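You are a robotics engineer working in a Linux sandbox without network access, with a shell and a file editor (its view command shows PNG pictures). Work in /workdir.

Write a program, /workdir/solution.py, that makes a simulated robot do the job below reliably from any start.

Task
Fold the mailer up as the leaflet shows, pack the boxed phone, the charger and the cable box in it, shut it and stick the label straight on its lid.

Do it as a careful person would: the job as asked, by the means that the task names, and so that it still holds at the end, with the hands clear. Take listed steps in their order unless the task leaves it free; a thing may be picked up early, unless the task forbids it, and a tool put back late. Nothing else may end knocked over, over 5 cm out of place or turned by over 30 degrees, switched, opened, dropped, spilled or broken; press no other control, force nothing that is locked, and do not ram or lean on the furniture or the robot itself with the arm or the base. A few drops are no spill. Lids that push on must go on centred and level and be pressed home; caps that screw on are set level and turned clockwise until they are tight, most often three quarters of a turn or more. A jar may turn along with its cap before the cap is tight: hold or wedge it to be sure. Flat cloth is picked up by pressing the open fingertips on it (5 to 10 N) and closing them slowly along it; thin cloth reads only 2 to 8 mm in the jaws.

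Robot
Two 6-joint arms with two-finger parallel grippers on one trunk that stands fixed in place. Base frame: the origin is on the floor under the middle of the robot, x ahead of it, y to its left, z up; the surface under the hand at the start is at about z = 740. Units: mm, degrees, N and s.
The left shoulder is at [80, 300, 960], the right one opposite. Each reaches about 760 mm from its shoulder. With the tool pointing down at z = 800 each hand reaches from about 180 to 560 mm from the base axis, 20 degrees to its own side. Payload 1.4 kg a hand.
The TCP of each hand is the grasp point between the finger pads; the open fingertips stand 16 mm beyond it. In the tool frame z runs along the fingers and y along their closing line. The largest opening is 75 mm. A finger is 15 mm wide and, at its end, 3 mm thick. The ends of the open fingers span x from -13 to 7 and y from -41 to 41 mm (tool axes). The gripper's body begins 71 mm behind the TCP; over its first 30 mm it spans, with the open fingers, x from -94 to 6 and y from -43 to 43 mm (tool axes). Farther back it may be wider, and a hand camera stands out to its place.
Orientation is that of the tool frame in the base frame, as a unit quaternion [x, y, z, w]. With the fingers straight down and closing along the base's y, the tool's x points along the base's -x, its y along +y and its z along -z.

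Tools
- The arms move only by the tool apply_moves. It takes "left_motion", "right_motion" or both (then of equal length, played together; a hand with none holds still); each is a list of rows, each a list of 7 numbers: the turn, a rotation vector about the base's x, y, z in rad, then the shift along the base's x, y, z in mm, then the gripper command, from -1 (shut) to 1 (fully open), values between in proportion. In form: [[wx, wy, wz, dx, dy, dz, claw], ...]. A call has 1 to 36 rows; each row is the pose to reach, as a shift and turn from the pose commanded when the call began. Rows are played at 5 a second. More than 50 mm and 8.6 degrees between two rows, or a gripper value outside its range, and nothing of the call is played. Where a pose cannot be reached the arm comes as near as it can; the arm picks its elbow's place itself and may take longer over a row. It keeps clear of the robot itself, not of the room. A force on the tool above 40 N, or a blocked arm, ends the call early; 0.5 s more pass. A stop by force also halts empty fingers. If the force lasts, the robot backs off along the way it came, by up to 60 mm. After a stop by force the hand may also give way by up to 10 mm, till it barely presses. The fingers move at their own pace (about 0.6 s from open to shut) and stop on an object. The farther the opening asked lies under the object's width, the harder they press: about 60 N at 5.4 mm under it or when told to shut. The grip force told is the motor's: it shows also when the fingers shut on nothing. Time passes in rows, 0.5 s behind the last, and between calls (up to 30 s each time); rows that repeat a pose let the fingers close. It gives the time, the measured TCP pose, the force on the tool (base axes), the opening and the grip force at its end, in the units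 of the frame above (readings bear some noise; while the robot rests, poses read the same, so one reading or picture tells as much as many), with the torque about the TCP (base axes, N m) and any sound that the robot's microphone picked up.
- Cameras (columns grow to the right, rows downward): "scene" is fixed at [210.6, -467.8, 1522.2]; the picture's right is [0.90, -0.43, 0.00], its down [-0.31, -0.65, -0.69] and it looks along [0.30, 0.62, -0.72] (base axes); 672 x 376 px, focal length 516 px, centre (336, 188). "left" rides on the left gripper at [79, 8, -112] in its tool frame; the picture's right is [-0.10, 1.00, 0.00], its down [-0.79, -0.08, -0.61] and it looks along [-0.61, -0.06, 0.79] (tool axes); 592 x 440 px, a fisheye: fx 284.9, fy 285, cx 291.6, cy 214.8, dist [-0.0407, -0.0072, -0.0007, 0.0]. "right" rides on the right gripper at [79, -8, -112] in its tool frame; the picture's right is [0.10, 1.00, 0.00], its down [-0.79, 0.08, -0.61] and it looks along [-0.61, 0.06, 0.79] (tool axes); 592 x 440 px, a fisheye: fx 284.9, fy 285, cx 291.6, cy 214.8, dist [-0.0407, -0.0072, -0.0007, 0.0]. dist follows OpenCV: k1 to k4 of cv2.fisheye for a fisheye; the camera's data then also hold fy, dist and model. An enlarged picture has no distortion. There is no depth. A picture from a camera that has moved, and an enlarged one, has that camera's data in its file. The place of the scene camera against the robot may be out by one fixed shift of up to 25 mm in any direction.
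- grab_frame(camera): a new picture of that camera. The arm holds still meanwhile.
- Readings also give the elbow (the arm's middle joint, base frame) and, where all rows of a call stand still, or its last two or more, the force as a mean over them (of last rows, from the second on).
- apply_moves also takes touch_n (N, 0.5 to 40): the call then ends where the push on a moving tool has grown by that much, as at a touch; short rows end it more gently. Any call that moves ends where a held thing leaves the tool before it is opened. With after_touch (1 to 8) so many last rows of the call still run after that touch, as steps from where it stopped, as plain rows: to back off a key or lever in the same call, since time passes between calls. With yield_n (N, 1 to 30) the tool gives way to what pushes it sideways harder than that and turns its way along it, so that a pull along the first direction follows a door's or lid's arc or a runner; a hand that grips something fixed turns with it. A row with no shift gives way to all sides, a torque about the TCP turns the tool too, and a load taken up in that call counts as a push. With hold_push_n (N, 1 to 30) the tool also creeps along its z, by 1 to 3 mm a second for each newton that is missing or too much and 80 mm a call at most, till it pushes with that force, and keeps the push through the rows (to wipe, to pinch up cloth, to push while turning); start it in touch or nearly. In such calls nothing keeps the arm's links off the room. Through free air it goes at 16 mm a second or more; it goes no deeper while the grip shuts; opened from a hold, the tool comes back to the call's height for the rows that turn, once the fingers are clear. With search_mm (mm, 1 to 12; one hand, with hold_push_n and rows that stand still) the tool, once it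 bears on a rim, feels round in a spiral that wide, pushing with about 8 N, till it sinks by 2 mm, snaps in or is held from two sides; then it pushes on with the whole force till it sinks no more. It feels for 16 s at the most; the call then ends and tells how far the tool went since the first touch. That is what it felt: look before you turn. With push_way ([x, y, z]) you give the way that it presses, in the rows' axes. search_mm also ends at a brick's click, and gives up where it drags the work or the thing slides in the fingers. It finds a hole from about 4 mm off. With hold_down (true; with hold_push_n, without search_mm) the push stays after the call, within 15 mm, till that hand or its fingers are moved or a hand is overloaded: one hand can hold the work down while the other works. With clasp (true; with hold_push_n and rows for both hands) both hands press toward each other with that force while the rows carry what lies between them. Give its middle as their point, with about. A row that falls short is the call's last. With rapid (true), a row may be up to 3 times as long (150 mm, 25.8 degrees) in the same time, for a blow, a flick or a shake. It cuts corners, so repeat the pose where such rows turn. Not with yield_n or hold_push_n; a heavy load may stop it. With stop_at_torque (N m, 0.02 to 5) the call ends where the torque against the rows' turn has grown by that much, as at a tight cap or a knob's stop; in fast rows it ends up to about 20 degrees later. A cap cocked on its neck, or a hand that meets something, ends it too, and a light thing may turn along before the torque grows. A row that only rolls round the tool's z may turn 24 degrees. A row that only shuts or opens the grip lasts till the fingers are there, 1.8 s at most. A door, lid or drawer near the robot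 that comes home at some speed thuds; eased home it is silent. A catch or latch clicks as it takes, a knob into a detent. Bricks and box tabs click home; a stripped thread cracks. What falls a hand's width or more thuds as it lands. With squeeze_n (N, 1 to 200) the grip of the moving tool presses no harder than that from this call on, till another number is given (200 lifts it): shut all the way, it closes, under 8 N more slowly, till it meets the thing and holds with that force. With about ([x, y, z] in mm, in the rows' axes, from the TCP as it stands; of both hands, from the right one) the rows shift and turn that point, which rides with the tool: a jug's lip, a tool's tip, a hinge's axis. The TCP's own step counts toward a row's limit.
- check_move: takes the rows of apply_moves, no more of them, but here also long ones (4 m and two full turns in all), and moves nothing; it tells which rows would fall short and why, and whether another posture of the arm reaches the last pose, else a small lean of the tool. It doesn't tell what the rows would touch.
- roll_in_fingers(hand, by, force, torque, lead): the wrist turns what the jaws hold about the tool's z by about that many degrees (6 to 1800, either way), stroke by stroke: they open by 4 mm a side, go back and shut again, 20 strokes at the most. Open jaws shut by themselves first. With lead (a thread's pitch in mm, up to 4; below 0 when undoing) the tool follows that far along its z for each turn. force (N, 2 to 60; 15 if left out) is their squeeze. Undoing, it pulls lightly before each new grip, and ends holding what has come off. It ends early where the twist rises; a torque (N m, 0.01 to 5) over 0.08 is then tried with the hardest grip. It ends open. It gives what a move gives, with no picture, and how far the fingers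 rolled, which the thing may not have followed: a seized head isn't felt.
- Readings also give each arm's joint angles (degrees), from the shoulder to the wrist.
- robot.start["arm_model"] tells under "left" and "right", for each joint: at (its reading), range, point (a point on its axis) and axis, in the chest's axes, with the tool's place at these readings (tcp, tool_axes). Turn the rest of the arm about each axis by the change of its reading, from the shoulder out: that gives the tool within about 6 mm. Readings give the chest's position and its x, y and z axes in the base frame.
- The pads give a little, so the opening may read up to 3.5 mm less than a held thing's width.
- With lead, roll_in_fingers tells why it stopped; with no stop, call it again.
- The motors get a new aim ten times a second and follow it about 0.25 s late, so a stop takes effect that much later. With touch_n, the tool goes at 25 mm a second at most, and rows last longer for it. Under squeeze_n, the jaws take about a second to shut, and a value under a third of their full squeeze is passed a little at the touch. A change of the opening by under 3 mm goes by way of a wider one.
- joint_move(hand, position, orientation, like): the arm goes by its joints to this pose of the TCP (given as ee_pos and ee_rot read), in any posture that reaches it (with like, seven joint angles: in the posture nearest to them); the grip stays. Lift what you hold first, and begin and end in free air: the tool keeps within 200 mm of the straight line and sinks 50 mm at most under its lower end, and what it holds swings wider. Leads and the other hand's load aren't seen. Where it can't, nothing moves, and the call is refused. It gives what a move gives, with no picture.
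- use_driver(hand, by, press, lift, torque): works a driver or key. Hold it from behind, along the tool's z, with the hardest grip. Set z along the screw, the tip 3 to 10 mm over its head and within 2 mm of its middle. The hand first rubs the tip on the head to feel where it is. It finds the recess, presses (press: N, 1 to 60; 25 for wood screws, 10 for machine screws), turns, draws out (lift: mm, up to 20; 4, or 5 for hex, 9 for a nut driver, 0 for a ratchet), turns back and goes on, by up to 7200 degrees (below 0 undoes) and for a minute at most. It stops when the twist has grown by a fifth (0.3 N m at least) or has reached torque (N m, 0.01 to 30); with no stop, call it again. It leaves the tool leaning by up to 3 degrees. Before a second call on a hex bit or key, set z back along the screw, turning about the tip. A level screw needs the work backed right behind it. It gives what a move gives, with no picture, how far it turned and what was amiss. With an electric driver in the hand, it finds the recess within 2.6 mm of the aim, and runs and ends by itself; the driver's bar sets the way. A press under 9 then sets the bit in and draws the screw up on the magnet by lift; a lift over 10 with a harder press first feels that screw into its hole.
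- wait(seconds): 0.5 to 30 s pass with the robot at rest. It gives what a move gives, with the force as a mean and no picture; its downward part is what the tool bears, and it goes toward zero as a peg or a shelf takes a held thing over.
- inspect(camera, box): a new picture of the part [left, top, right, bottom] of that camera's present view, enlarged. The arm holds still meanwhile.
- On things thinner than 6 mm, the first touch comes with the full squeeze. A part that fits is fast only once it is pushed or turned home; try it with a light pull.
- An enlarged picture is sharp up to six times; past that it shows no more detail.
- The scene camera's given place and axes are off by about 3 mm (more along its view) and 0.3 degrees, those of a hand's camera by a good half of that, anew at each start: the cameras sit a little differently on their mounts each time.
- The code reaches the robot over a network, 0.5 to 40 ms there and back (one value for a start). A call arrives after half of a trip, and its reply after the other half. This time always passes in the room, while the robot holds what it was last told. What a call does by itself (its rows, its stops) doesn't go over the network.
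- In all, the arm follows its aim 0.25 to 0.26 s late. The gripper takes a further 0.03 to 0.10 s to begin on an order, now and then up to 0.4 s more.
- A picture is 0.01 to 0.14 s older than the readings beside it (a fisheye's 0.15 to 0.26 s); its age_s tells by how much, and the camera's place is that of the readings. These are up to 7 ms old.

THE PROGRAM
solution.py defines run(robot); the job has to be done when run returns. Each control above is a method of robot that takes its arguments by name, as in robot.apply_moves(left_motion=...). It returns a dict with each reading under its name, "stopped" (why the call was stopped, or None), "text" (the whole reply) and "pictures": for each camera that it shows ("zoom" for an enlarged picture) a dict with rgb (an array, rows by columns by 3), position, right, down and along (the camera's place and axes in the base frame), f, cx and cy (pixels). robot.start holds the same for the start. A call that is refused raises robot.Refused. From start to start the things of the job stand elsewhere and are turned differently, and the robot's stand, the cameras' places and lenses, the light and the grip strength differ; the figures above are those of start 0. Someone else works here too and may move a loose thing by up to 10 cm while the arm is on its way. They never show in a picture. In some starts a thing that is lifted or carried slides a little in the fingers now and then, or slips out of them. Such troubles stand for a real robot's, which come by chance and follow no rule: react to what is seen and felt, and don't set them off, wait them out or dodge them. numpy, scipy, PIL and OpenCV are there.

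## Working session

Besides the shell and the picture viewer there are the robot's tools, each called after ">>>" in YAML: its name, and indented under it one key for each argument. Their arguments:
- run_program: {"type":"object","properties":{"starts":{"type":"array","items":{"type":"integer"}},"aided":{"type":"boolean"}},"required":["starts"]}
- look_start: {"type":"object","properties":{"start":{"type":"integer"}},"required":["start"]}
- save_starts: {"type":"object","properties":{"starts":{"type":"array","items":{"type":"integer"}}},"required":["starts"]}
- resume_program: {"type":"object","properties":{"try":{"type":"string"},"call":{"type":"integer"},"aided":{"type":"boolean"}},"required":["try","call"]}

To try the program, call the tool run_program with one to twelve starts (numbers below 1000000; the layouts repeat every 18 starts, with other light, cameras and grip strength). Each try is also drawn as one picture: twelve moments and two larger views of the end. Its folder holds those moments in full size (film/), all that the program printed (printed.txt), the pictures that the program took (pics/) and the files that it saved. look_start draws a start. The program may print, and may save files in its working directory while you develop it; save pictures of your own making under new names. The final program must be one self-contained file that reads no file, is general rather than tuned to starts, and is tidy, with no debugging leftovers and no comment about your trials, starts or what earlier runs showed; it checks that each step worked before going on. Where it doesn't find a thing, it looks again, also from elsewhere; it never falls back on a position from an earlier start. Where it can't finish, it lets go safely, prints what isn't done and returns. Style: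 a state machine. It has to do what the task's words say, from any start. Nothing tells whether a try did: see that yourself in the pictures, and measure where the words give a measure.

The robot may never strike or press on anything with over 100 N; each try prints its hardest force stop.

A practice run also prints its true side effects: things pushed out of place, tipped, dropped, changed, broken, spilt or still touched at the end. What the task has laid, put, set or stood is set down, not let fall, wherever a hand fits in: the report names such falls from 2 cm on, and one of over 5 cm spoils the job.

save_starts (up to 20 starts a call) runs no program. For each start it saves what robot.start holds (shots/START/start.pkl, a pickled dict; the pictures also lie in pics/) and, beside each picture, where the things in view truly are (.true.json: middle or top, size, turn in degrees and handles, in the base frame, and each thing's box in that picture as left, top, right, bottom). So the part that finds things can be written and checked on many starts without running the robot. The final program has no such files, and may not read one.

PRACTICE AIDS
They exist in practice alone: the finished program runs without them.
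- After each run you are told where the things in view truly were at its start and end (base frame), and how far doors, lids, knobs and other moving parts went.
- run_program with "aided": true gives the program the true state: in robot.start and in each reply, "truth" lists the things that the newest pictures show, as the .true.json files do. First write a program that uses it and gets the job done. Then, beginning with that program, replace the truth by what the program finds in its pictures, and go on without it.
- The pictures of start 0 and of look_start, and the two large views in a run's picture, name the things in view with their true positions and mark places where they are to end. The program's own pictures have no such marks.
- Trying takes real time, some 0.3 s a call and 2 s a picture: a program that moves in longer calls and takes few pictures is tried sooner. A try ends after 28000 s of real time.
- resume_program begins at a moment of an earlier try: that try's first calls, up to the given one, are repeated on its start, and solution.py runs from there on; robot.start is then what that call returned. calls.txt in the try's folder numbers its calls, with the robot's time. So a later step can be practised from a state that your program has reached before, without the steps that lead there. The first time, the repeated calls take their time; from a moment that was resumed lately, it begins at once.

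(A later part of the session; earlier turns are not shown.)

```bash
cd /workdir && cat solution.py && cat src/g_fold.py && wc -l src/*.py dbg.py
```

```text
import sys; sys.path.insert(0,'/workdir')
from dbg import *
def run(robot):
    job,resumed=restore(robot); rig=job.rig; w=rig.world; f=job.folder; robot=rig.robot
    c,way,hold=f.two_handed(*f.crimp_plan(152)); print(c,desc(w,way)); f.hold(hold); rig.travel(way.hand,way.stops); refit(job,way.hand); f.crimp(way,9); f.release()
    report(job,'crimp',sync=True)
    do_push(job,'front',[('front',((-80,-116.3),(-20,-116.3)),148,14),('front',((80,-116.3),(20,-116.3)),148,14)],9)
    report(job,'front',sync=True); checkpoint(job,'walls')
    if w.angles['front']<60: return
    for wall,t in (('back',1),('front',-1)):
      for s,e in ((1,'R'),(-1,'L')):
        n=wall+' ear'+e
        do_push(job,n,[(n,((146.3*s,72*t),(146.3*s,95*t)),141,14)],6)
        report(job,n,sync=True)
    checkpoint(job,'ears')

# ---------------------------------------------------------------- handgrips

def leaning(first, a, second, b):
    """Direction from fingertips to wrist, a and b degrees off the upright toward two level directions."""
    return unit(UP + first * np.tan(np.radians(a)) + second * np.tan(np.radians(b)))


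def on_toe(p, R, y=0.0):
    """Tool pose that puts the lower corner of a finger's end at p; y is that finger's place on the closing line."""
    return tip_at(p + UP * 1.7 * abs(R[2, 1]) * (y == 0), R, vec(1 - 5.5 * np.clip(R[2, 0] / 0.15, -1, 1), y, 16))


def shifted(stop, by, grip=None):
    """The stop without its press, moved by a vector, or by so many millimetres back along the fingers."""
    shift = by if np.ndim(by) else -by * stop.T[:3, 2]
    return Stop(pose(stop.T[:3, 3] + shift, stop.T[:3, :3]), stop.grip if grip is None else grip, shape=stop.shape, touch=stop.touch)


def sunk(stop, press):
    """The stop a little under the surface that it lies on, so that the joints' friction is taken up downward."""
    return Stop(pose(stop.T[:3, 3] - 3 * UP, stop.T[:3, :3]), stop.grip, press, torque=stop.torque)


def crease_rest(fold):
    """The angle that a crease springs back to once it has been held at a fold for some seconds."""
    return max(0.63 * (fold - 11), 0)


def crease_fold(rest):
    return rest / 0.63 + 11


def crease_moment(name, rest, angle):
    """What it takes, in N mm, to bend a crease from its rest: it is soft up to its former fold, and yields from there."""
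    poly, panel = PANELS[name]["poly"], PANELS[name]
    at_crease = poly[np.abs((poly - panel["hinge"][:2]) @ panel["out"][:2]) < 0.5]
    return 1.9 * np.ptp(at_crease @ panel["axis"][:2]) * np.clip((angle - rest) / max(crease_fold(rest) - rest, 17), 0, 1)


def hinge_line(frames, name):
    """A point on a crease, and the direction about which it folds."""
    return apply(frames[name], PANELS[name]["hinge"]), frames[name][:3, :3] @ PANELS[name]["axis"]


class Way:
    """A rated way for one hand. build() gives its stops for the mailer's newest known place."""

    def __init__(self, hand, build, stops, posture, cost):
        self.hand, self.build, self.stops, self.posture, self.cost = hand, build, stops, posture, cost
        self.told = None


class Hands:
    """Plans ways for the hands, and lets one of them hold the mailer down while the other works."""

    HOLD_FORCE = 16.0

    def __init__(self, rig):
        self.rig, self.world = rig, rig.world
        self.holding = None

    def best_way(self, build, bounds, hands=HANDS, beside=None, count=60):
        """The best way, of either hand and either roll, that build(flip, *x) -> (cost, stops) gives within bounds."""
        found, clouds = [], {}
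        for hand, flip in itertools.product(hands, (1, -1)):
            def cost(x, hand=hand, flip=flip):
                own, stops = build(flip, *x)
                rated, posture = self.rig.rate(hand, stops, clouds)
                way = Way(hand, lambda: build(flip, *x)[1], stops, posture, own + rated)
                return way.cost + (self.crowding(way, beside) if beside else 0), way
            found.append(search(cost, bounds, self.rig.rng, count, min([cost for cost, _ in found], default=np.inf)))
        return min(found, key=lambda item: item[0])[1]

    def crowding(self, one, other):
        """Cost of two ways taken together, of which one holds the mailer down."""
        if max(one.cost, other.cost) >= PROHIBITIVE:
            return 2 * PROHIBITIVE
        work, hold = sorted((one, other), key=lambda way: way.stops[-1].touch == ("base",))
        if hold.stops[-1].touch != ("base",):
            work, hold = other, one
        for way, stops in ((work, work.stops), (hold, hold.stops[-1:])):
            way.told = way.told or self.rig.commanded(way.hand, stops)
        held = Posture(self.rig.arms[hold.hand], hold.posture.q[-1], 0)
        cost = shortfall(work.posture.from_arm(held), 4, 20) + shortfall(work.told.from_arm(hold.told), 12, 35)
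        if hold.stops[-1].touch != ("base",):
            return cost
        M = inverse(self.world.mailer)
        at, force = apply(M, [apply(stop.T, TIP) for stop in work.stops]), np.array([M[:3, :3] @ stop.press for stop in work.stops])
        foot, down = apply(M, apply(hold.stops[-1].T, TIP)), self.HOLD_FORCE - force[:, 2]
        moment = cross(at - foot, force)
        pressure = foot[:2] + moment[:, [1, 0]] * (1, -1) / down[:, None]
        return cost + shortfall((96, 57) - np.abs(pressure), -8, 15) + shortfall(32 - np.abs(moment[:, 2]) / down, -8, 20)

    def hold_way(self, work):
        """The best way to press shut fingers on the base while the other hand takes a way of work."""
        shapes = list({tuple(stop.shape.items()): stop.shape for stop in work.stops}.values())

        def build(flip, u, v, a, b, roll):
            M = self.world.mailer
            T = on_toe(apply(M, (u, v, HALF_CARD)), axes(-leaning(M[:3, 0], a, M[:3, 1], b), flip * polar(roll)))
            down = [Stop(T, press=-self.HOLD_FORCE * UP, shape=shape, touch=("base",)) for shape in shapes]
            return (a * a + b * b) / 2500, [shifted(down[0], 16 * UP)] + down
        return self.best_way(build, [(-80, 80), (-45, 45), (-48, 48), (-40, 40), (-90, 90)], [OTHER[work.hand]], work, 120)

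    def two_handed(self, build, bounds):
        """The best pair of a way of work and a way to hold the mailer down meanwhile."""
        pairs = []
        for work in sorted((self.best_way(build, bounds, [hand]) for hand in HANDS), key=lambda way: way.cost):
            for _ in range(3):
                if work.cost >= min([PROHIBITIVE] + [pair[0] - 2 for pair in pairs]):
                    break
                hold = self.hold_way(work)
                pairs.append((work.cost + hold.cost + self.crowding(work, hold), work, hold))
                work = self.best_way(build, bounds, [work.hand], hold)
                pairs.append((work.cost + hold.cost + self.crowding(work, hold), work, hold))
                if min(pair[0] for pair in pairs) < 6:
                    break
        return min(pairs, key=lambda pair: pair[0], default=(PROHIBITIVE, None, None))

    def land(self, hand, stop, settle=False, above=5.5):
        """Set the fingertips down gently at a stop, then take up its press."""
        self.rig.go(hand, [shifted(stop, 5.5 * UP)], 50 if above < 8 else 30)
        if settle:
            self.rig.settle(hand, 1.2, 3)
        self.rig.go(hand, [shifted(stop, -3 * UP), sunk(stop, stop.press)], 10)

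    def hold(self, way):
        above, down = way.build()[:2]
        self.release()
        self.rig.travel(way.hand, [above, down])
        self.land(way.hand, down, above=apply(above.T, TIP)[2] - apply(down.T, TIP)[2] - 10.5)
        self.holding = way.hand
        self.rig.busy.add(way.hand)

    def release(self):
        if self.holding:
            down = self.rig.here(self.holding)
            self.rig.go(self.holding, [shifted(down, 0), shifted(down, 16 * UP)], 60)
        self.rig.busy.discard(self.holding)
        self.holding = None

    def braced(self, hand, stops, speed):
        """Take the working hand through its stops; the holding hand pushes back against its sideways press."""
        rows = {hand: self.rig.densify(hand, stops, speed)}
        if self.holding:
            down = self.rig.here(self.holding)
            rows[self.holding] = [Stop(down.T, 0, (*(-0.75 * row.press[:2]), -self.HOLD_FORCE)) for row in rows[hand]]
        self.rig.follow(rows)

    def pause(self, seconds):
        self.rig.take(self.rig.robot.wait(seconds=seconds))


class Folder(Hands):
    """The handgrips that fold the mailer's panels."""

    RIDE_FORCE = 5.5

    def prise_way(self, name, places, length, slack, tilt):
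        """A way to raise a panel that lies on the table with one open gripper: one fingertip stands behind the crease,
        the other squeezes against a cut edge, length from it, and the hand tilts. places are ranges along the crease."""
        world, panel = self.world, PANELS[name]

        def build(flip, side, f, lean):
            frames, rest = world.frames(), max(world.angles[name], 0)
            F, (low, high) = frames[panel["parent"]], places[min(int(side), len(places) - 1)]
            out, axis = F[:3, :3] @ panel["out"], F[:3, :3] @ panel["axis"]
            reach = length * polar(rest)[0] + HALF_CARD * polar(rest)[1]
            behind = min(9.0, 74.5 - slack - reach)
            span = behind + reach
            foot = apply(F, panel["hinge"] + np.abs(panel["axis"]) * (low + (high - low) * f) - behind * panel["out"]) + HALF_CARD * UP
            touch = tuple(NAMES[k] for k in panel["carries"]) + (panel["parent"], "base", "outerL", "outerR")

            def stop(angle, width, grip, down, moment):
                R = turn(axis * (angle - 2.5)) @ axes(-leaning(axis, lean, out, 0), flip * out)
                T = on_toe(foot, R, -flip * (width / 2 + 1))
                torque = cross(foot - apply(T, TIP), -down * UP) + axis * moment
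                return Stop(T, grip, -down * UP, {name: rest + angle * span / reach}, touch, torque)
            landing = stop(0, span + slack, span + slack, 18, -250)
            tilted = [stop(a, span, span, 24, 1.2 * crease_moment(name, rest, rest + 1.15 * a)) for a in np.linspace(0, tilt, 5)]
            return (lean / 14) ** 2, [shifted(landing, 22 * UP), landing] + tilted
        return self.best_way(build, [(0, len(places)), (0, 1), (-25, 25)], count=30)

    def prise(self, way, seconds):
        rig, hand = self.rig, way.hand
        above, landing, *tilted = way.build()
        tilted = [Stop(stop.T, 0, stop.press, torque=stop.torque) for stop in tilted]
        self.land(hand, landing, settle=True)
        rig.follow({hand: [Stop(tilted[0].T, 0, landing.press, torque=landing.torque)]}, 6, squeeze_n=15)
        rig.go(hand, tilted, 22)
        self.pause(seconds)
        rig.go(hand, tilted[-2:1:-1], 40)
        rig.follow({hand: [shifted(tilted[2], 0, landing.grip)]}, 3, squeeze_n=200)
        rig.go(hand, [shifted(tilted[2], 25, landing.grip)], 70)

    def push_plan(self, name, on, edge, last, overlap, flex=None, first=None):
        """What folds the crease name to the angle last with shut fingers, which reach behind an edge of the panel on.
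        Where that edge lies on the table, they first raise it by friction. flex gives the angles by which the creases
        between the two give way meanwhile. With first, the panel will have been laid on the fingers at that angle."""
        world, ends = self.world, (vec(*edge[0], 0), vec(*edge[1], 0))
        across = cross(UP, unit(ends[1] - ends[0]))
        across *= np.sign((PANELS[on]["poly"].mean(0) - edge[0]) @ across[:2])
        flat = not first and apply(world.frames()[on], (ends[0] + ends[1]) / 2)[2] < world.table + 9

        def build(flip, f, a, b, roll):
            rest = world.angles[name]
            angles = np.linspace(first or rest, last, int((last - rest) / 20) + 2)
            angles = np.insert(angles, 1, rest + 8) if flat else angles
            moments = np.array([crease_moment(name, rest, angle) for angle in angles])
            shapes = [{name: angle, **{k: world.angles[k] + give * moment / moments[-1] for k, give in (flex or {}).items()}}
                      for angle, moment in zip(angles, moments)]
            F = np.array([world.frames(**shape)[on] for shape in shapes])
            at, inward, normal = F[:, :3, :3] @ (ends[0] + (ends[1] - ends[0]) * f) + F[:, :3, 3], F[:, :3, :3] @ across, F[:, :3, 2]
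            ahead = unit((inward[0] + normal[0]) * (1, 1, 0))
            R = axes(-leaning(-ahead, a, cross(UP, ahead), b), flip * yaw_turn(roll) @ ahead)
            facing, deep = normal @ R[:, 2], inward @ R[:, 2]
            along = units(R[:, 2] - np.maximum(facing, 0)[:, None] * (normal - inward))
            contact = units(normal * np.where(facing < 0, deep, 1)[:, None] - inward * np.minimum(facing, 0)[:, None])
            riding = np.clip((0.95 - (contact * normal).sum(1)) / 0.3, 0, 1)
            room = np.clip((at[:, 2] - world.table - 5) / np.maximum(-along[:, 2], 0.01), 1.0, overlap)
            p = at + along * (room + (room[0] - room) * riding)[:, None]
            p, shift = self.bearing(F, on, p, R, -contact)
            way = units(contact + normal * 0.8)
            centre, axis = hinge_line(world.frames(), name)
            force = way * (moments / np.maximum(cross(p - centre, way) @ axis, 20))[:, None] + inward * (self.RIDE_FORCE * flat * riding)[:, None]
            stops = [Stop(tip_at(tip, R), 0, press, shape, (on,)) for tip, press, shape in zip(p, force, shapes)]
            ready = shifted(stops[0], -(7 if flat else 10) * unit(contact[0] * (1, 1, 0.3 * (not flat))))
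            cost = ((shift / 10) ** 2).mean()
            if first:
                return cost + shortfall(contact[0, 2], 0.7, 0.85), [shifted(stops[0], 50), shifted(stops[0], 0)] + stops
            if flat:
                ready.press = -3.5 * UP
                cost += ((a - 14) / 8) ** 2 + (b / 10) ** 2 + (roll / 8) ** 2
            else:
                cost += shortfall((along * inward).sum(1), 0.3, 0.7) + shortfall((contact * normal).sum(1), 0.2, 0.6)
                cost += shortfall(p[:, 2] - world.table, 2, 4)
            return cost, [shifted(ready, 35), ready] + stops
        return build, [(0, 1), (6, 22), (-14, 14), (-12, 12)] if flat else [(0, 1), (-55, 62), (-55, 55), (-90, 90)]

    @staticmethod
    def bearing(F, name, p, R, away):
        """Fingertip places, moved from p along away, at which the gripper just touches a panel; how far they moved."""
        P = (CARD_POINTS[name] @ F[:, :3, :3].transpose(0, 2, 1) + (F[:, :3, 3] - p)[:, None]) @ R + TIP
        step, shift = (away @ R)[:, None], np.full(len(p), 50.0)
        for _ in range(5):
            shift = np.maximum(shift - gripper_distance(P - step * shift[:, None, None], 0).min(1) + HALF_CARD, 3)
        return p + away * shift[:, None], shift

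    def push(self, way, name, seconds):
        rig, hand = self.rig, way.hand
        above, ready, *stops = way.build()
        if ready.press.any():
            self.land(hand, ready, settle=True)
            self.braced(hand, [sunk(stops[0], stops[0].press + ready.press)], 12)
            self.braced(hand, stops[:3], 30)
            self.braced(hand, stops[3:], 55)
        else:
            rig.go(hand, [ready], 60)
            self.braced(hand, stops, 55)
        rig.settle(hand, 2.0, 3)
        self.pause(seconds)
        rest = crease_rest(stops[-1].shape[name])
        back = [stop for stop in stops[-2::-1] if stop.shape[name] > rest - 32]
        self.braced(hand, [shifted(stop, 0) for stop in back] + [shifted(back[-1], 45)], 90)
        self.world.expect(name, rest, 8)

    def lever_way(self, work):
        """A way to press the raised front wall flat, which levers the rest of the blank off the table."""
        def build(flip, u, a, b, roll):
            M = self.world.mailer
            R = axes(-leaning(M[:3, 0], a, M[:3, 1], b), flip * polar(roll))
            down = Stop(on_toe(apply(M, (u, -98, HALF_CARD)), R), press=-5 * UP, shape={"front": 0}, touch=("front",))
            above = Stop(on_toe(apply(self.world.frames()["front"], (u, -100, HALF_CARD)) + 12 * UP, R), touch=("front",))
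            return (a * a + b * b) / 2500 + (u / 60) ** 2, [above, down]
        waiting = Way(work.hand, None, work.stops[:2], Posture(self.rig.arms[work.hand], work.posture.q[:2], 0), 0)
        return self.best_way(build, [(-75, 75), (-40, 40), (-20, 20), (-90, 90)], [OTHER[work.hand]], waiting)

    def on_lid(self, flip, u, lean, **shape):
        """The tool's pose when it reaches over the tuck flap and pinches the lid."""
        F = self.world.frames(**shape)["lid"]
        return F @ tip_at(vec(u, 221, 0), axes((np.tan(np.radians(lean)), -1, 0), flip * UP))

    def crimp_plan(self, last):
        """What folds the half raised back wall to the angle last: the hand draws the lid upright, pinches it from above
        and pushes it down, so that the wall folds under it and the lid is left leaning back, out of the way."""
        world = self.world

        def build(flip, u, lean):
            def stop(back, lid, down, grip=0):
                shape = {"back": back, "lid": lid}
                T, (hinge, axis) = self.on_lid(flip, u, lean, **shape), hinge_line(world.frames(**shape), "lid")
                force = -down * (UP + 0.2 * world.mailer[:3, 1])
                arm = hinge - apply(T, TIP)
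                torque = axis * np.clip(18 * lid, -320, 320) + cross(arm - axis * (arm @ axis), force)
                return Stop(T, grip, force, shape, ("lid", "flap"), torque * (down > 0))

            def fork(grip, behind, below, **shape):
                edge = apply(world.frames(**shape)["flap"], (u, 280, 0))
                T = tip_at(edge - world.mailer[:3, 1] * behind + R[:, 2] * below, R)
                return Stop(T, grip, shape=shape, touch=("lid", "flap"))
            R = stop(90, 0, 0).T[:3, :3]
            upright = max(world.angles["back"], 85)
            stops = [stop(*step) for step in ((94, 4, 6), (105, 0, 11), (118, -12, 13), ((118 + last) / 2, -30, 14), (last, -48, 12.5))]
            rest = {"back": crease_rest(last), "lid": -crease_rest(48)}
            taking = [fork(75, 20, -18), fork(75, 20, 35), stop(upright, 90 - upright, 0, 24)]
            leaving = [stop(92, -2, 0), fork(75, 20, 35, **rest), fork(75, 20, -18, **rest)]
            return (u / 50) ** 2 + (lean / 25) ** 2, taking + stops + leaving
        return build, [(-55, 55), (-35, 35)]

    def crimp(self, way, seconds):
        rig, hand = self.rig, way.hand
        above, fork, taken, *stops, upright, loose, clear = way.build()
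        rig.go(hand, [fork, taken], 90)
        rig.follow({hand: [shifted(taken, 0, 0)]}, 5, squeeze_n=35)
        rig.go(hand, stops, 45)
        rig.settle(hand, 2.0, 2)
        self.pause(seconds)
        rig.go(hand, [shifted(stops[-3], 0), upright], 60)
        rig.go(hand, [shifted(upright, 0, 24), loose, clear], 110, squeeze_n=200)
        for name, angle in clear.shape.items():
            self.world.expect(name, angle, 8)
  291 src/a_geom.py
   95 src/b_arm.py
  164 src/c_room.py
  279 src/d_world.py
  280 src/e_rig.py
  322 src/g_fold.py
    7 src/z_job.py
  148 dbg.py
 1586 total
```

```bash
cd /workdir && cat src/e_rig.py src/z_job.py dbg.py
```

```text
# ---------------------------------------------------------------- moving and looking

class Trouble(Exception):
    """A step did not go as planned."""


class Stop:
    """A pose on a hand's way, with the opening of its fingers and the force and torque (N mm) at their tip.
    shape gives the hinge angles that will have changed by then, touch the panels and things that it may touch."""

    def __init__(self, T, grip=0.0, press=(0, 0, 0), shape=None, touch=(), torque=(0, 0, 0)):
        self.T, self.grip, self.shape, self.touch = T, grip, shape or {}, touch
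        self.press, self.torque = vec(*press), vec(*torque)

    @property
    def load(self):
        """What the press and the torque do, in N m, over a radian of turn and a degree's worth of shift."""
        return np.concatenate([self.torque, np.degrees(self.press)]) / 1000


def tip_at(p, R, tip=TIP):
    """Tool pose with orientation R that puts the tool point tip at p."""
    return pose(p - R @ tip, R)


class Rig:
    """Moves the hands to true poses, making up for the joints' offsets and friction, and takes the pictures."""

    def __init__(self, robot):
        self.robot = robot
        self.arms = {hand: Arm(robot.start, hand) for hand in HANDS}
        self.world = World(self.arms)
        self.goal = {hand: None for hand in HANDS}
        self.heard = ""
        self.busy = set()                                   # hands that hold or press something
        self.boxes = {"crossbar": CROSSBAR}                 # what stands about: its pose and half size
        self.rng = np.random.default_rng(0)

    def here(self, hand):
        return self.goal[hand] or Stop(self.world.tool(hand), self.arms[hand].grip)

    def posture(self, hand, stops=None):
        stops = stops or [Stop(self.world.tool(hand), self.arms[hand].opening)]
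        return Posture(self.arms[hand], self.arms[hand].solve(np.array([s.T for s in stops])), [s.grip for s in stops])

    def commanded(self, hand, stops):
        """The postures that the robot is told to take for these stops. It keeps these clear of itself, not the true ones."""
        return Posture(self.arms[hand], np.array([self.aim(hand, stop)[1] for stop in stops]), [stop.grip for stop in stops])

    def aim(self, hand, stop):
        """True joint angles at a stop, and their command: less the offsets, plus what the weight and the press take."""
        arm = self.arms[hand]
        q = arm.solve(stop.T)
        torque = stop.load @ arm.jacobian(q, apply(stop.T, TIP)) if stop.load.any() else 0
        return q, q - self.world.offset(hand) + SAG + np.degrees(torque / STIFFNESS)

    def rate(self, hand, stops, clouds):
        """Cost of a way for a hand, by its margins to the joints' limits and to all but the other arm; its posture.
        clouds keeps the mailer's shapes from one call to the next."""
        posture = self.posture(hand, stops)
        cost = shortfall(self.arms[hand].margin(posture.q - self.world.offset(hand)), 3, 15)
        cost += PROHIBITIVE * (np.abs(np.diff(posture.q, axis=0)) > 100).any()
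        if cost >= PROHIBITIVE:
            return cost + 3 * PROHIBITIVE, posture
        cost += shortfall(posture.from_table(self.world.table), 4, 10)
        for name, box in self.boxes.items():
            clear = [name not in stop.touch for stop in stops]
            if any(clear):
                cost += shortfall(posture.from_box(*box)[clear], 6, 25)
        if cost >= PROHIBITIVE:
            return cost + PROHIBITIVE, posture
        gaps = []
        for k, stop in enumerate(stops):
            key = tuple(sorted(stop.shape.items())), tuple(stop.touch)
            if key not in clouds:
                clouds[key] = card_cloud(self.world.frames(**stop.shape), stop.touch)
            gaps.append(posture.from_cloud(clouds[key], slice(k, k + 1)))
        return cost + shortfall(gaps, -3, 10), posture

    def make_room(self, hand, stops):
        """Take the other hand aside if it is in the way of these stops, unless it is at work."""
        other = OTHER[hand]
        if other not in self.busy and self.posture(hand, stops).from_arm(self.posture(other)).min() < 25:
            self.park(other)

    def park(self, hand):
        self.fly(hand, Stop(pose((320, 290 * SIDE[hand], 930), DOWN), self.arms[hand].grip))

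    def travel(self, hand, stops):
        """Take a hand to the first of its stops, with room for all of them."""
        self.make_room(hand, stops)
        self.fly(hand, stops[0])

    def fly(self, hand, stop, speed=260.0):
        """Take a hand through free air to a stop, round whatever is in the way."""
        arm, other = self.arms[hand], self.posture(OTHER[hand])
        told = Posture(self.arms[OTHER[hand]], self.arms[OTHER[hand]].command, other.opening[0])
        cloud, offset = card_cloud(self.world.frames()), self.world.offset(hand)
        start, goal, opening = arm.solve(self.here(hand).T), arm.solve(stop.T), max(stop.grip, arm.grip)
        if np.abs(goal - start).max() < 0.2 and stop.grip == arm.grip:
            return

        def room(q):
            posture = Posture(arm, q, opening)
            gaps = [posture.from_box(*box) for box in self.boxes.values()]
            gaps += [posture.from_arm(other), Posture(arm, q - offset, opening).from_arm(told) - 20]
            return np.array([*gaps, posture.from_table(self.world.table, True), posture.from_cloud(cloud)]), posture
        at_ends, ends = room(np.array([start, goal]))

        def between(a, b, step):
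            P = Posture(arm, np.array([a, (a + b) / 2, b]), opening).points
            length = np.linalg.norm(np.diff(P, axis=0), axis=-1).sum(0).max()
            return np.linspace(a, b, int(max(length / step, np.abs(b - a).max() / 7)) + 2)[1:]

        def free(a, b):
            q = between(a, b, 14)
            for part in (q[1::4], np.delete(q, np.s_[1::4], 0)):
                if len(part):
                    gaps, posture = room(part)
                    away = np.linalg.norm(posture.T[:, None, :3, 3] - ends.T[:, :3, 3], axis=-1)
                    if (gaps < np.minimum((at_ends[:, None] - 2 + 0.15 * away).min(-1), 22)).any():
                        return False
            return True
        low, high = np.maximum(arm.low, (-90, -60, 30, -90, 20, -120)) + offset + 4, np.minimum(arm.high, 160) + offset - 4
        path = find_path(start, goal, free, low, high, self.rng)
        if path is None:
            raise Trouble(f"there is no free way for the {hand} hand")
        q = np.concatenate([between(a, b, speed / 5) for a, b in zip([start] + path, path)])
        self.follow({hand: [Stop(T, stop.grip) for T in arm.forward(q)]})
        if arm.checks < 4:
            arm.checks += 1
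            arm.command = arm.command + (arm.q + SAG + FRICTION * arm.way - arm.command) / arm.checks

    def densify(self, hand, stops, speed):
        """The stops joined by straight lines of the fingertip, in steps of one row."""
        rows, last = [], self.here(hand)
        for stop in stops:
            A, B = last.T @ pose(TIP), stop.T @ pose(TIP)
            distance, angle = gap(A, B)
            needs = distance * 5 / speed, angle / 7, abs(stop.grip - last.grip) / 20, np.linalg.norm(stop.press - last.press) / 2.6
            count = max(1, int(np.ceil(max(needs) - 0.05)))
            for f in np.arange(1, count + 1) / count:
                rows.append(Stop(blend(A, B, f) @ pose(-TIP), last.grip + (stop.grip - last.grip) * f,
                                 last.press + (stop.press - last.press) * f, torque=last.torque + (stop.torque - last.torque) * f))
            last = stop
        return rows

    def commands(self, hand, rows):
        """Joint commands for the rows: ahead of the wanted angles by the friction, and by what the press takes."""
        arm, offset = self.arms[hand], self.world.offset(hand)
        way, q, out = arm.way.copy(), self.world.true_joints(hand, arm.q, arm.way), []
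        if self.goal[hand] is not None and self.goal[hand].load.any():
            q = arm.solve(self.goal[hand].T)
        turned_at = q.copy()
        for row in rows:
            q, command = self.aim(hand, row)
            if arm.margin(q - offset) < -2:
                raise Trouble(f"the {hand} arm cannot reach {row.T[:3, 3].round()}")
            moving = np.abs(q - turned_at) > 0.12
            way = np.where(moving, np.sign(q - turned_at), way)
            turned_at = np.where(moving, q, turned_at)
            out.append((np.clip(command + (FRICTION + LASH) * way, arm.low + 0.3, arm.high - 0.3), row.grip, way))
        return out

    def move(self, speed=150.0, hold=1, **stops):
        """Take each hand named through its stops, at speed mm a second."""
        self.follow({hand: self.densify(hand, way, speed) for hand, way in stops.items()}, hold)

    def go(self, hand, stops, speed=100.0, hold=1, **options):
        self.follow({hand: self.densify(hand, stops, speed)}, hold, **options)

    def follow(self, rows, hold=1, **options):
        plans = {hand: self.commands(hand, rows[hand]) for hand in rows}
        for hand in rows:
            self.goal[hand] = rows[hand][-1]
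        self.play(plans, hold, **options)

    def felt(self, hand):
        """The force with which the fingertip presses, from how far the joints trail their command."""
        arm = self.arms[hand]
        give = np.degrees(np.degrees(arm.jacobian(arm.q, apply(arm.reading, TIP))[3:].T) / 1000 / STIFFNESS[:, None])
        doubt = vec(0.15, 0.35, 0.35, 0.25, 0.2, 0.2)
        return np.linalg.lstsq(give / doubt[:, None], (arm.command - arm.q - SAG - FRICTION * arm.way) / doubt, rcond=None)[0]

    def settle(self, hand, tolerance=1.2, tries=4):
        """Creep, joint by joint, until the fingertip is where the last move aimed it. Returns how far off it stays."""
        arm, goal = self.arms[hand], self.goal[hand].T
        for attempt in range(tries + 1):
            now = self.world.tool(hand)
            error = np.concatenate([turn_of(goal[:3, :3] @ now[:3, :3].T), apply(goal, TIP) - apply(now, TIP)])
            if np.linalg.norm(error[3:]) < tolerance or attempt == tries:
                return np.linalg.norm(error[3:])
            weights = vec(0.5, 0.5, 0.5, 1, 1, 1)
            J = arm.jacobian(arm.q, apply(now, TIP)) * weights[:, None]
            best = None
            for flips in itertools.product((1, -1), repeat=6):
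                way = np.where(arm.way == 0, 1, arm.way) * flips
                step, miss = nnls(np.vstack([J * way, 0.3 * np.eye(6)]), np.concatenate([error * weights, np.zeros(6)]))
                cost = miss + 0.5 * FRICTION @ (np.array(flips) < 0)
                if best is None or cost < best[0]:
                    best = cost, step * way
            step = np.where(np.abs(best[1]) > 0.02, best[1], 0)
            way = np.where(step == 0, arm.way, np.sign(step))
            command = np.where(way == arm.way, arm.command, arm.q + SAG + FRICTION * way) + step
            self.play({hand: [(command, arm.grip, way)]}, 1)

    def play(self, plans, hold=1, **options):
        """Send joint commands (angles, opening, way of each joint) as rows of poses, split where a row is too long."""
        length = max(map(len, plans.values())) + hold
        plans = {hand: plan + plan[-1:] * (length - len(plan)) for hand, plan in plans.items()}
        last = {hand: self.arms[hand].command for hand in plans}
        rows = []
        for k in range(length):
            count = 1
            for hand, plan in plans.items():
                distance, angle = gap(self.arms[hand].forward(last[hand]), self.arms[hand].forward(plan[k][0]))
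                count = max(count, int(max(distance / 47, angle / 8.1)) + 1)
            for f in np.arange(1, count + 1) / count:
                rows.append({hand: (last[hand] + (plan[k][0] - last[hand]) * f, *plan[k][1:]) for hand, plan in plans.items()})
            last = {hand: plan[k][0] for hand, plan in plans.items()}
        for first in range(0, len(rows), 36):
            self.send(rows[first:first + 36], options)

    def send(self, rows, options):
        motions = {}
        for hand in rows[0]:
            arm = self.arms[hand]
            start = arm.forward(arm.command)
            motions[hand + "_motion"] = []
            for row in rows:
                T = arm.forward(row[hand][0])
                step = [*np.radians(turn_of(T[:3, :3] @ start[:3, :3].T)), *(T[:3, 3] - start[:3, 3])]
                motions[hand + "_motion"].append([float(x) for x in (*step, np.clip(row[hand][1] / 37.5 - 1, -1, 1))])
        reply = self.robot.apply_moves(**motions, **options)
        self.take(reply)
        short = "out of reach" in reply["text"]
        for hand, (command, grip, way) in rows[-1].items():
            arm = self.arms[hand]
            arm.command, arm.grip, arm.way = command, grip, way
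            if reply["stopped"] or short:
                arm.command, arm.checks, self.goal[hand] = arm.q + (not reply["stopped"]) * (SAG + FRICTION * way), 0, None
        if reply["stopped"] or short:
            raise Trouble(f"the move was stopped: {reply['stopped'] or 'out of reach'}")

    def take(self, reply):
        for hand, arm in self.arms.items():
            before = arm.q
            arm.read(reply)
            if np.abs(arm.q - before).max() > 0.25:
                self.world.drift(hand, np.linalg.norm(arm.q - before))
        self.heard += " ".join(line for line in reply["text"].splitlines() if "sound" in line or "heard" in line)

    def view(self, camera, pic=None):
        """A picture of a camera, with the places of both grippers and arms as that camera's own data have them."""
        pic = pic or self.robot.grab_frame(camera=camera)["pictures"][camera]
        world = self.world
        if camera == "scene":
            D = inverse(twist(world.x[World.SCENE], pic["position"]))
        else:
            D = self.arms[camera].reading @ inverse(world.tool(camera))
        hands = [(D @ world.tool(hand), self.arms[hand].opening) for hand in HANDS]
        balls = [(apply(D, centre), radius) for hand in HANDS if hand != camera
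                 for centre, radius in zip(self.posture(hand).balls[0], BALL_SIZE)]
        if camera == "scene":
            return View(camera, pic, hands, balls)
        arm = self.arms[camera]
        view = View(camera, pic, hands, balls, arm.q.copy(), arm.way.copy())
        if arm.opening < 0.4 and camera not in self.busy and len(world.tip_marks[camera]) < 9:
            world.tip_marks[camera] += [mark for mark in [view.tip_mark(arm.reading)] if mark is not None]
        return view

    def close_up(self, centre, radius):
        """An enlarged picture of the scene camera round a point."""
        pic = self.robot.start["pictures"]["scene"]
        height, width = pic["rgb"].shape[:2]
        half = min(pic["f"] * radius / np.linalg.norm(centre - pic["position"]), height / 2) * vec(width / height, 1)
        middle = np.clip(project(centre, pic)[0], half, vec(width, height) - half)
        reply = self.robot.inspect(camera="scene", box=[int(x) for x in (*(middle - half), *(middle + half))])
        return self.view("scene", reply["pictures"]["zoom"])


class Job:
    def __init__(self, robot):
        self.rig = Rig(robot)
        self.world = self.rig.world
        self.folder = Folder(self.rig)
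from core import *
import core, pickle, json, os, glob, time
np.set_printoptions(precision=1,suppress=True,linewidth=170)
TN={'front wall':'front','back wall':'back','lid':'lid','tuck flap':'flap'}
for n,e in (('right','R'),('left','L')):
    TN.update({f'{n} front ear':'front ear'+e,f'{n} back ear':'back ear'+e,f'{n} lid wing':'wing'+e,f'{n} outer wall':'outer'+e,f'{n} wall top':'top'+e,f'{n} inner wall':'inner'+e})
def draw(pic,frames,scale=1):
    im=cv2.resize(pic['rgb'][...,::-1],None,fx=scale,fy=scale,interpolation=cv2.INTER_CUBIC)
    _,Q,X,kind=visible_edges(frames,pic['position'])
    for p,k in zip(project(Q,pic),kind):
        if np.abs(p).max()<2000: cv2.circle(im,(int((p[0]+.5)*scale*4-2),int((p[1]+.5)*scale*4-2)),3,[(0,0,255),(0,255,0),(255,0,0)][k],-1,cv2.LINE_AA,2)
    return im
class Spy:
    """wraps robot: keeps the newest truth, counts calls"""
    def __init__(s,robot,n=0,start=None):
        s.r=robot; s.start=start or robot.start; s.Refused=robot.Refused; s.truth={}; s.fresh={}; s.n=n; s.note(robot.start); s.last=robot.start
    def note(s,r):
        t=r.get('truth')
        if t is None: return
        if isinstance(t,dict): t=t['things']
        s.fresh={x['name']:x for x in t}; s.truth.update(s.fresh)
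    def __getattr__(s,k):
        f=getattr(s.r,k)
        def g(**kw):
            r=f(**kw); s.n+=1; s.note(r)
            if 'clock' in r: s.last=r
            if r.get('stopped'): print('STOPPED',s.n,r['stopped'])
            ex=[l for l in r['text'].splitlines() if not l.startswith(('left_','right_','left joints','right joints','chest','clock','taken','stops so far','stopped in')) and 'times; it has' not in l]
            if ex and k in('apply_moves','wait'): print('TEXT',s.n,ex)
            return r
        return g
    def angles(s,fresh=True): return {TN[n[7:]]:round(t['now']) for n,t in (s.fresh if fresh else s.truth).items() if n[7:] in TN}
    def mailer(s):
        m=s.truth['mailer']; return [int(x) for x in (*m['centre'],m['yaw'],m['tilt'])]
def tip(rig,h): return apply(inverse(rig.world.mailer),apply(rig.world.tool(h),TIP))
def lean(az,tilt,roll=0): return yaw_turn(az)@turn([0,-tilt,0])@yaw_turn(roll)@DOWN
def short(A): return ' '.join(f"{k.replace('front ear','fe').replace('back ear','be')}={v:.0f}" for k,v in A.items() if abs(v)>1.5)
SKIP=('shapes','send','line','log','robot','rig','world','arms','eyes','folder','holding_way')
def parts(job): return {'job':job,'rig':job.rig,'world':job.rig.world,**job.rig.arms,**{k:v for k,v in vars(job).items() if k in('eyes','folder','packer')}}
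def checkpoint(job,tag=''):
    r=job.rig.robot; os.makedirs('/workdir/ck',exist_ok=True)
    rep=job.rig.robot.wait(seconds=0.5); job.rig.take(rep)
    def ok(v):
        try: pickle.dumps(v); return True
        except Exception: return False
    st={n:{k:v for k,v in vars(o).items() if k not in SKIP and ok(v)} for n,o in parts(job).items()}
    key=np.array([rep['clock'],*rep['left_ee_pos'],*rep['right_ee_pos']])
    start={k:v for k,v in r.start.items() if k!='pictures'}; start['pictures']={c:{**p,'rgb':p['rgb'] if c=='scene' else None} for c,p in r.start['pictures'].items()}
    pickle.dump((st,r.n,r.truth,start),open('/workdir/ck/'+'_'.join(f'{x:.2f}' for x in key)+'.pkl','wb')); print(f'== CK {tag} call {r.n} t={rep["clock"]:.0f} cpu={time.process_time():.0f}')
def restore(robot,path=None):
    s=robot.start
    if path is None:
        if s['clock']<0.01: return Job(Spy(robot)),False
        key=np.array([s['clock'],*s['left_ee_pos'],*s['right_ee_pos']])
        fs=glob.glob('/workdir/ck/*.pkl'); d=[np.abs(np.array([float(x) for x in os.path.basename(f)[:-4].split('_')])-key).sum() for f in fs]
        path=fs[int(np.argmin(d))]
        if min(d)>2: print('restore mismatch',min(d))
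    st,n,truth,start=pickle.load(open(path,'rb'))
    spy=Spy(robot,n,start); spy.truth={**truth,**spy.truth}; job=Job(spy)
    for name,o in parts(job).items(): vars(o).update(st.get(name,{}))
    return job,True
def truth_boxes(rig,T=None):
    T=T or rig.robot.truth
    for n,k in (('boxed phone','phone'),('charger','charger'),('cable box','cable')):
        t=T[n]; rig.boxes[k]=pose(t['centre'],yaw_turn(t['yaw'])),vec(*t['size'])/2
    t=T['label']; L=pose([*t['centre'][:2],740+40],yaw_turn(t['yaw']))
    rig.boxes['feeder']=L@pose((0,29,0)),vec(60,71,40)
    far=card_cloud(panel_frames(rig.world.mailer,{}))[:,0].max()
    rig.boxes['leaflet']=pose(vec(far+25,0,740),turn([0,-50,0]))@pose((200,0,-10)),vec(200,300,10)
def calibrate(job):
    rig=job.rig; robot=rig.robot; w=rig.world
    m=robot.truth['mailer']; w.x[30:33]=[m['yaw'],*m['centre'][:2]]
    vs=[rig.view(c,robot.start['pictures'][c]) for c in ('left','right','scene')]
    for v in vs: w.aim(v,8 if v.camera!='scene' else 2)
    v=vs[2]; w.x[27:30]=cross(np.radians(v.rest[:3]),w.mailer[:3,3]-v.raw['position']); v.rest[:]=0
    f,s=w.fit(vs,(12,8,5,3,2,2))
    c=apply(w.mailer,(0,30,0))*[1,1,0]+[10,0,0]
    for tilt,roll,p in ((25,50,(0,120,860)),(20,-40,(-40,110,850)),(30,0,(20,90,840))):
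        rig.move(200,**{h:[Stop(pose(c+vec(*p)*[1,SIDE[h],1],lean(-35*SIDE[h],tilt,roll*SIDE[h])),0)] for h in HANDS})
        vs=[rig.view(c) for c in HANDS]
        for v in vs: w.aim(v,3)
        f,s=w.fit(vs)
    print('cal',f.sum(),s.sum(),w.x[30:34],robot.mailer())
    truth_boxes(rig)
NV=[0]
def report(job,tag,views=None,sync=False):
    """take pictures, print truth against the estimate; sync: adopt the truth"""
    rig=job.rig; r=rig.robot; w=rig.world; A={}; vs=[]
    for c in views or ('scene',):
        vs.append(rig.close_up(apply(w.mailer,(0,30,50)),150) if c=='scene' else rig.view(c)); A.update(r.angles())
    print(f'{tag} #{r.n} true: {short(A)} {r.mailer()} L{tip(rig,"left")} R{tip(rig,"right")}')
    for v in vs: v.maps=v.colour=None
    NV[0]+=1; pickle.dump((w.x.copy(),w.P.copy(),vs,r.angles(False),A,r.mailer(),r.start['arm_model']),open(f'look_{r.n:03d}.pkl','wb'))
    if sync:
        for k,v in A.items(): w.expect(k,v,1)
        m=r.mailer()
        if abs(m[0]-w.x[31])>5 or abs(m[1]-w.x[32])>5 or abs(wrap(m[3]-w.x[30]))>2: print('  mailer moved',w.x[30:33])
    return A
Stop.torque=np.zeros(3)
def logged(job):
    """one line per move into log.txt"""
    rig=job.rig; r=rig.robot; w=rig.world; out=open('log.txt','w',buffering=1)
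    def line(hands):
        M=inverse(w.mailer); fr=sys._getframe(2); names=[]
        while fr and fr.f_code.co_name!='run':
            if fr.f_code.co_name not in('send','play','follow','go','move','take'): names.append(fr.f_code.co_name)
            fr=fr.f_back
        s=f'{r.n} t{r.last.get("clock",0):.0f} {"<".join(names[:2])}'
        for h in HANDS:
            a=rig.arms[h]; g=rig.goal[h]
            if h in hands or (g is not None and g.load.any()):
                t=tip(rig,h); e=t-apply(M,apply(g.T,TIP)) if g is not None else vec(0,0,0)
                s+=f' {h[0].upper()}{t} e{e} felt{(M[:3,:3]@rig.felt(h)).round().astype(int)} F{np.linalg.norm(a.force):.0f}'
                if a.opening>0.3: s+=f' o{a.opening:.1f}/{r.last.get(h+"_gripper_force",0):.0f}'
        out.write(' '.join((s+f' | {short(r.angles())} m{r.mailer()[:2]}{r.mailer()[3:]}').split()).replace('[ ','[')+'\n')
    real=rig.send
    def send(rows,options):
        try: real(rows,options)
        finally: line(rows[0])
    rig.send=send; rig.log=lambda *a:out.write(' '.join(map(str,a))+'\n'); rig.line=lambda:line(())
import sys
_restore=restore
def restore(robot,path=None):
    job,resumed=_restore(robot,path); logged(job); return job,resumed
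def snap(w,v,tag):
    if v is not None: cv2.imwrite(f'fit_{tag}.png',draw(w.pic(v),w.frames(),2))
def desc(w,way):
    M=inverse(w.mailer); out=[]
    for T in way.posture.T[[1,-1]]:
        L=M@T; b=-L[:3,2]; out.append(f'tip{apply(L,TIP).round()} az{heading(b):.0f} tilt{np.degrees(np.arccos(b[2])):.0f} x{L[:3,0]}')
    return ' '.join((f'{way.hand} {way.cost:.1f} '+' -> '.join(out)).split())
def refit(job,hand,loose=(2,6)):
    w=job.world; w.loosen(*loose); v=job.rig.view(hand); w.fit([v]); snap(w,v,job.rig.robot.n)
    if v is not None: job.rig.log('fit',w.x[30:34],short(w.angles),'| true',short(job.rig.robot.angles()))
def do_push(job,name,plans,sec,keep=False):
    f=job.folder; rig=job.rig; w=job.world
    c,work,hold=min((f.two_handed(*f.push_plan(name,*p)) for p in plans),key=lambda r:r[0])
    print(name,round(c,1),desc(w,work),'\n  hold',desc(w,hold).split('->')[1])
    f.hold(hold); rig.travel(work.hand,work.stops); refit(job,work.hand,(1,3)); f.push(work,name,sec)
    if not keep: f.release()
    return work
def why(job,way):
    rig=job.rig; w=job.world; P=way.posture; a=rig.arms[way.hand]; q=P.q-w.offset(way.hand)
    print('   ',desc(w,way)); print('    margin',a.margin(q).round(),'worst q',q[np.argmin(a.margin(q))].round(),'table',P.from_table(w.table).min().round(),{n:int(P.from_box(*b).min()) for n,b in rig.boxes.items() if P.from_box(*b).min()<25})
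    out=[]
    for k,s in enumerate(way.stops):
        g={n:P.from_cloud(apply(w.frames(**s.shape)[n],CARD_POINTS[n]),slice(k,k+1))[0] for n in NAMES if n not in s.touch}; n=min(g,key=g.get); out.append(f'{n}:{g[n]:.0f}')
    print('    card',*out)
```

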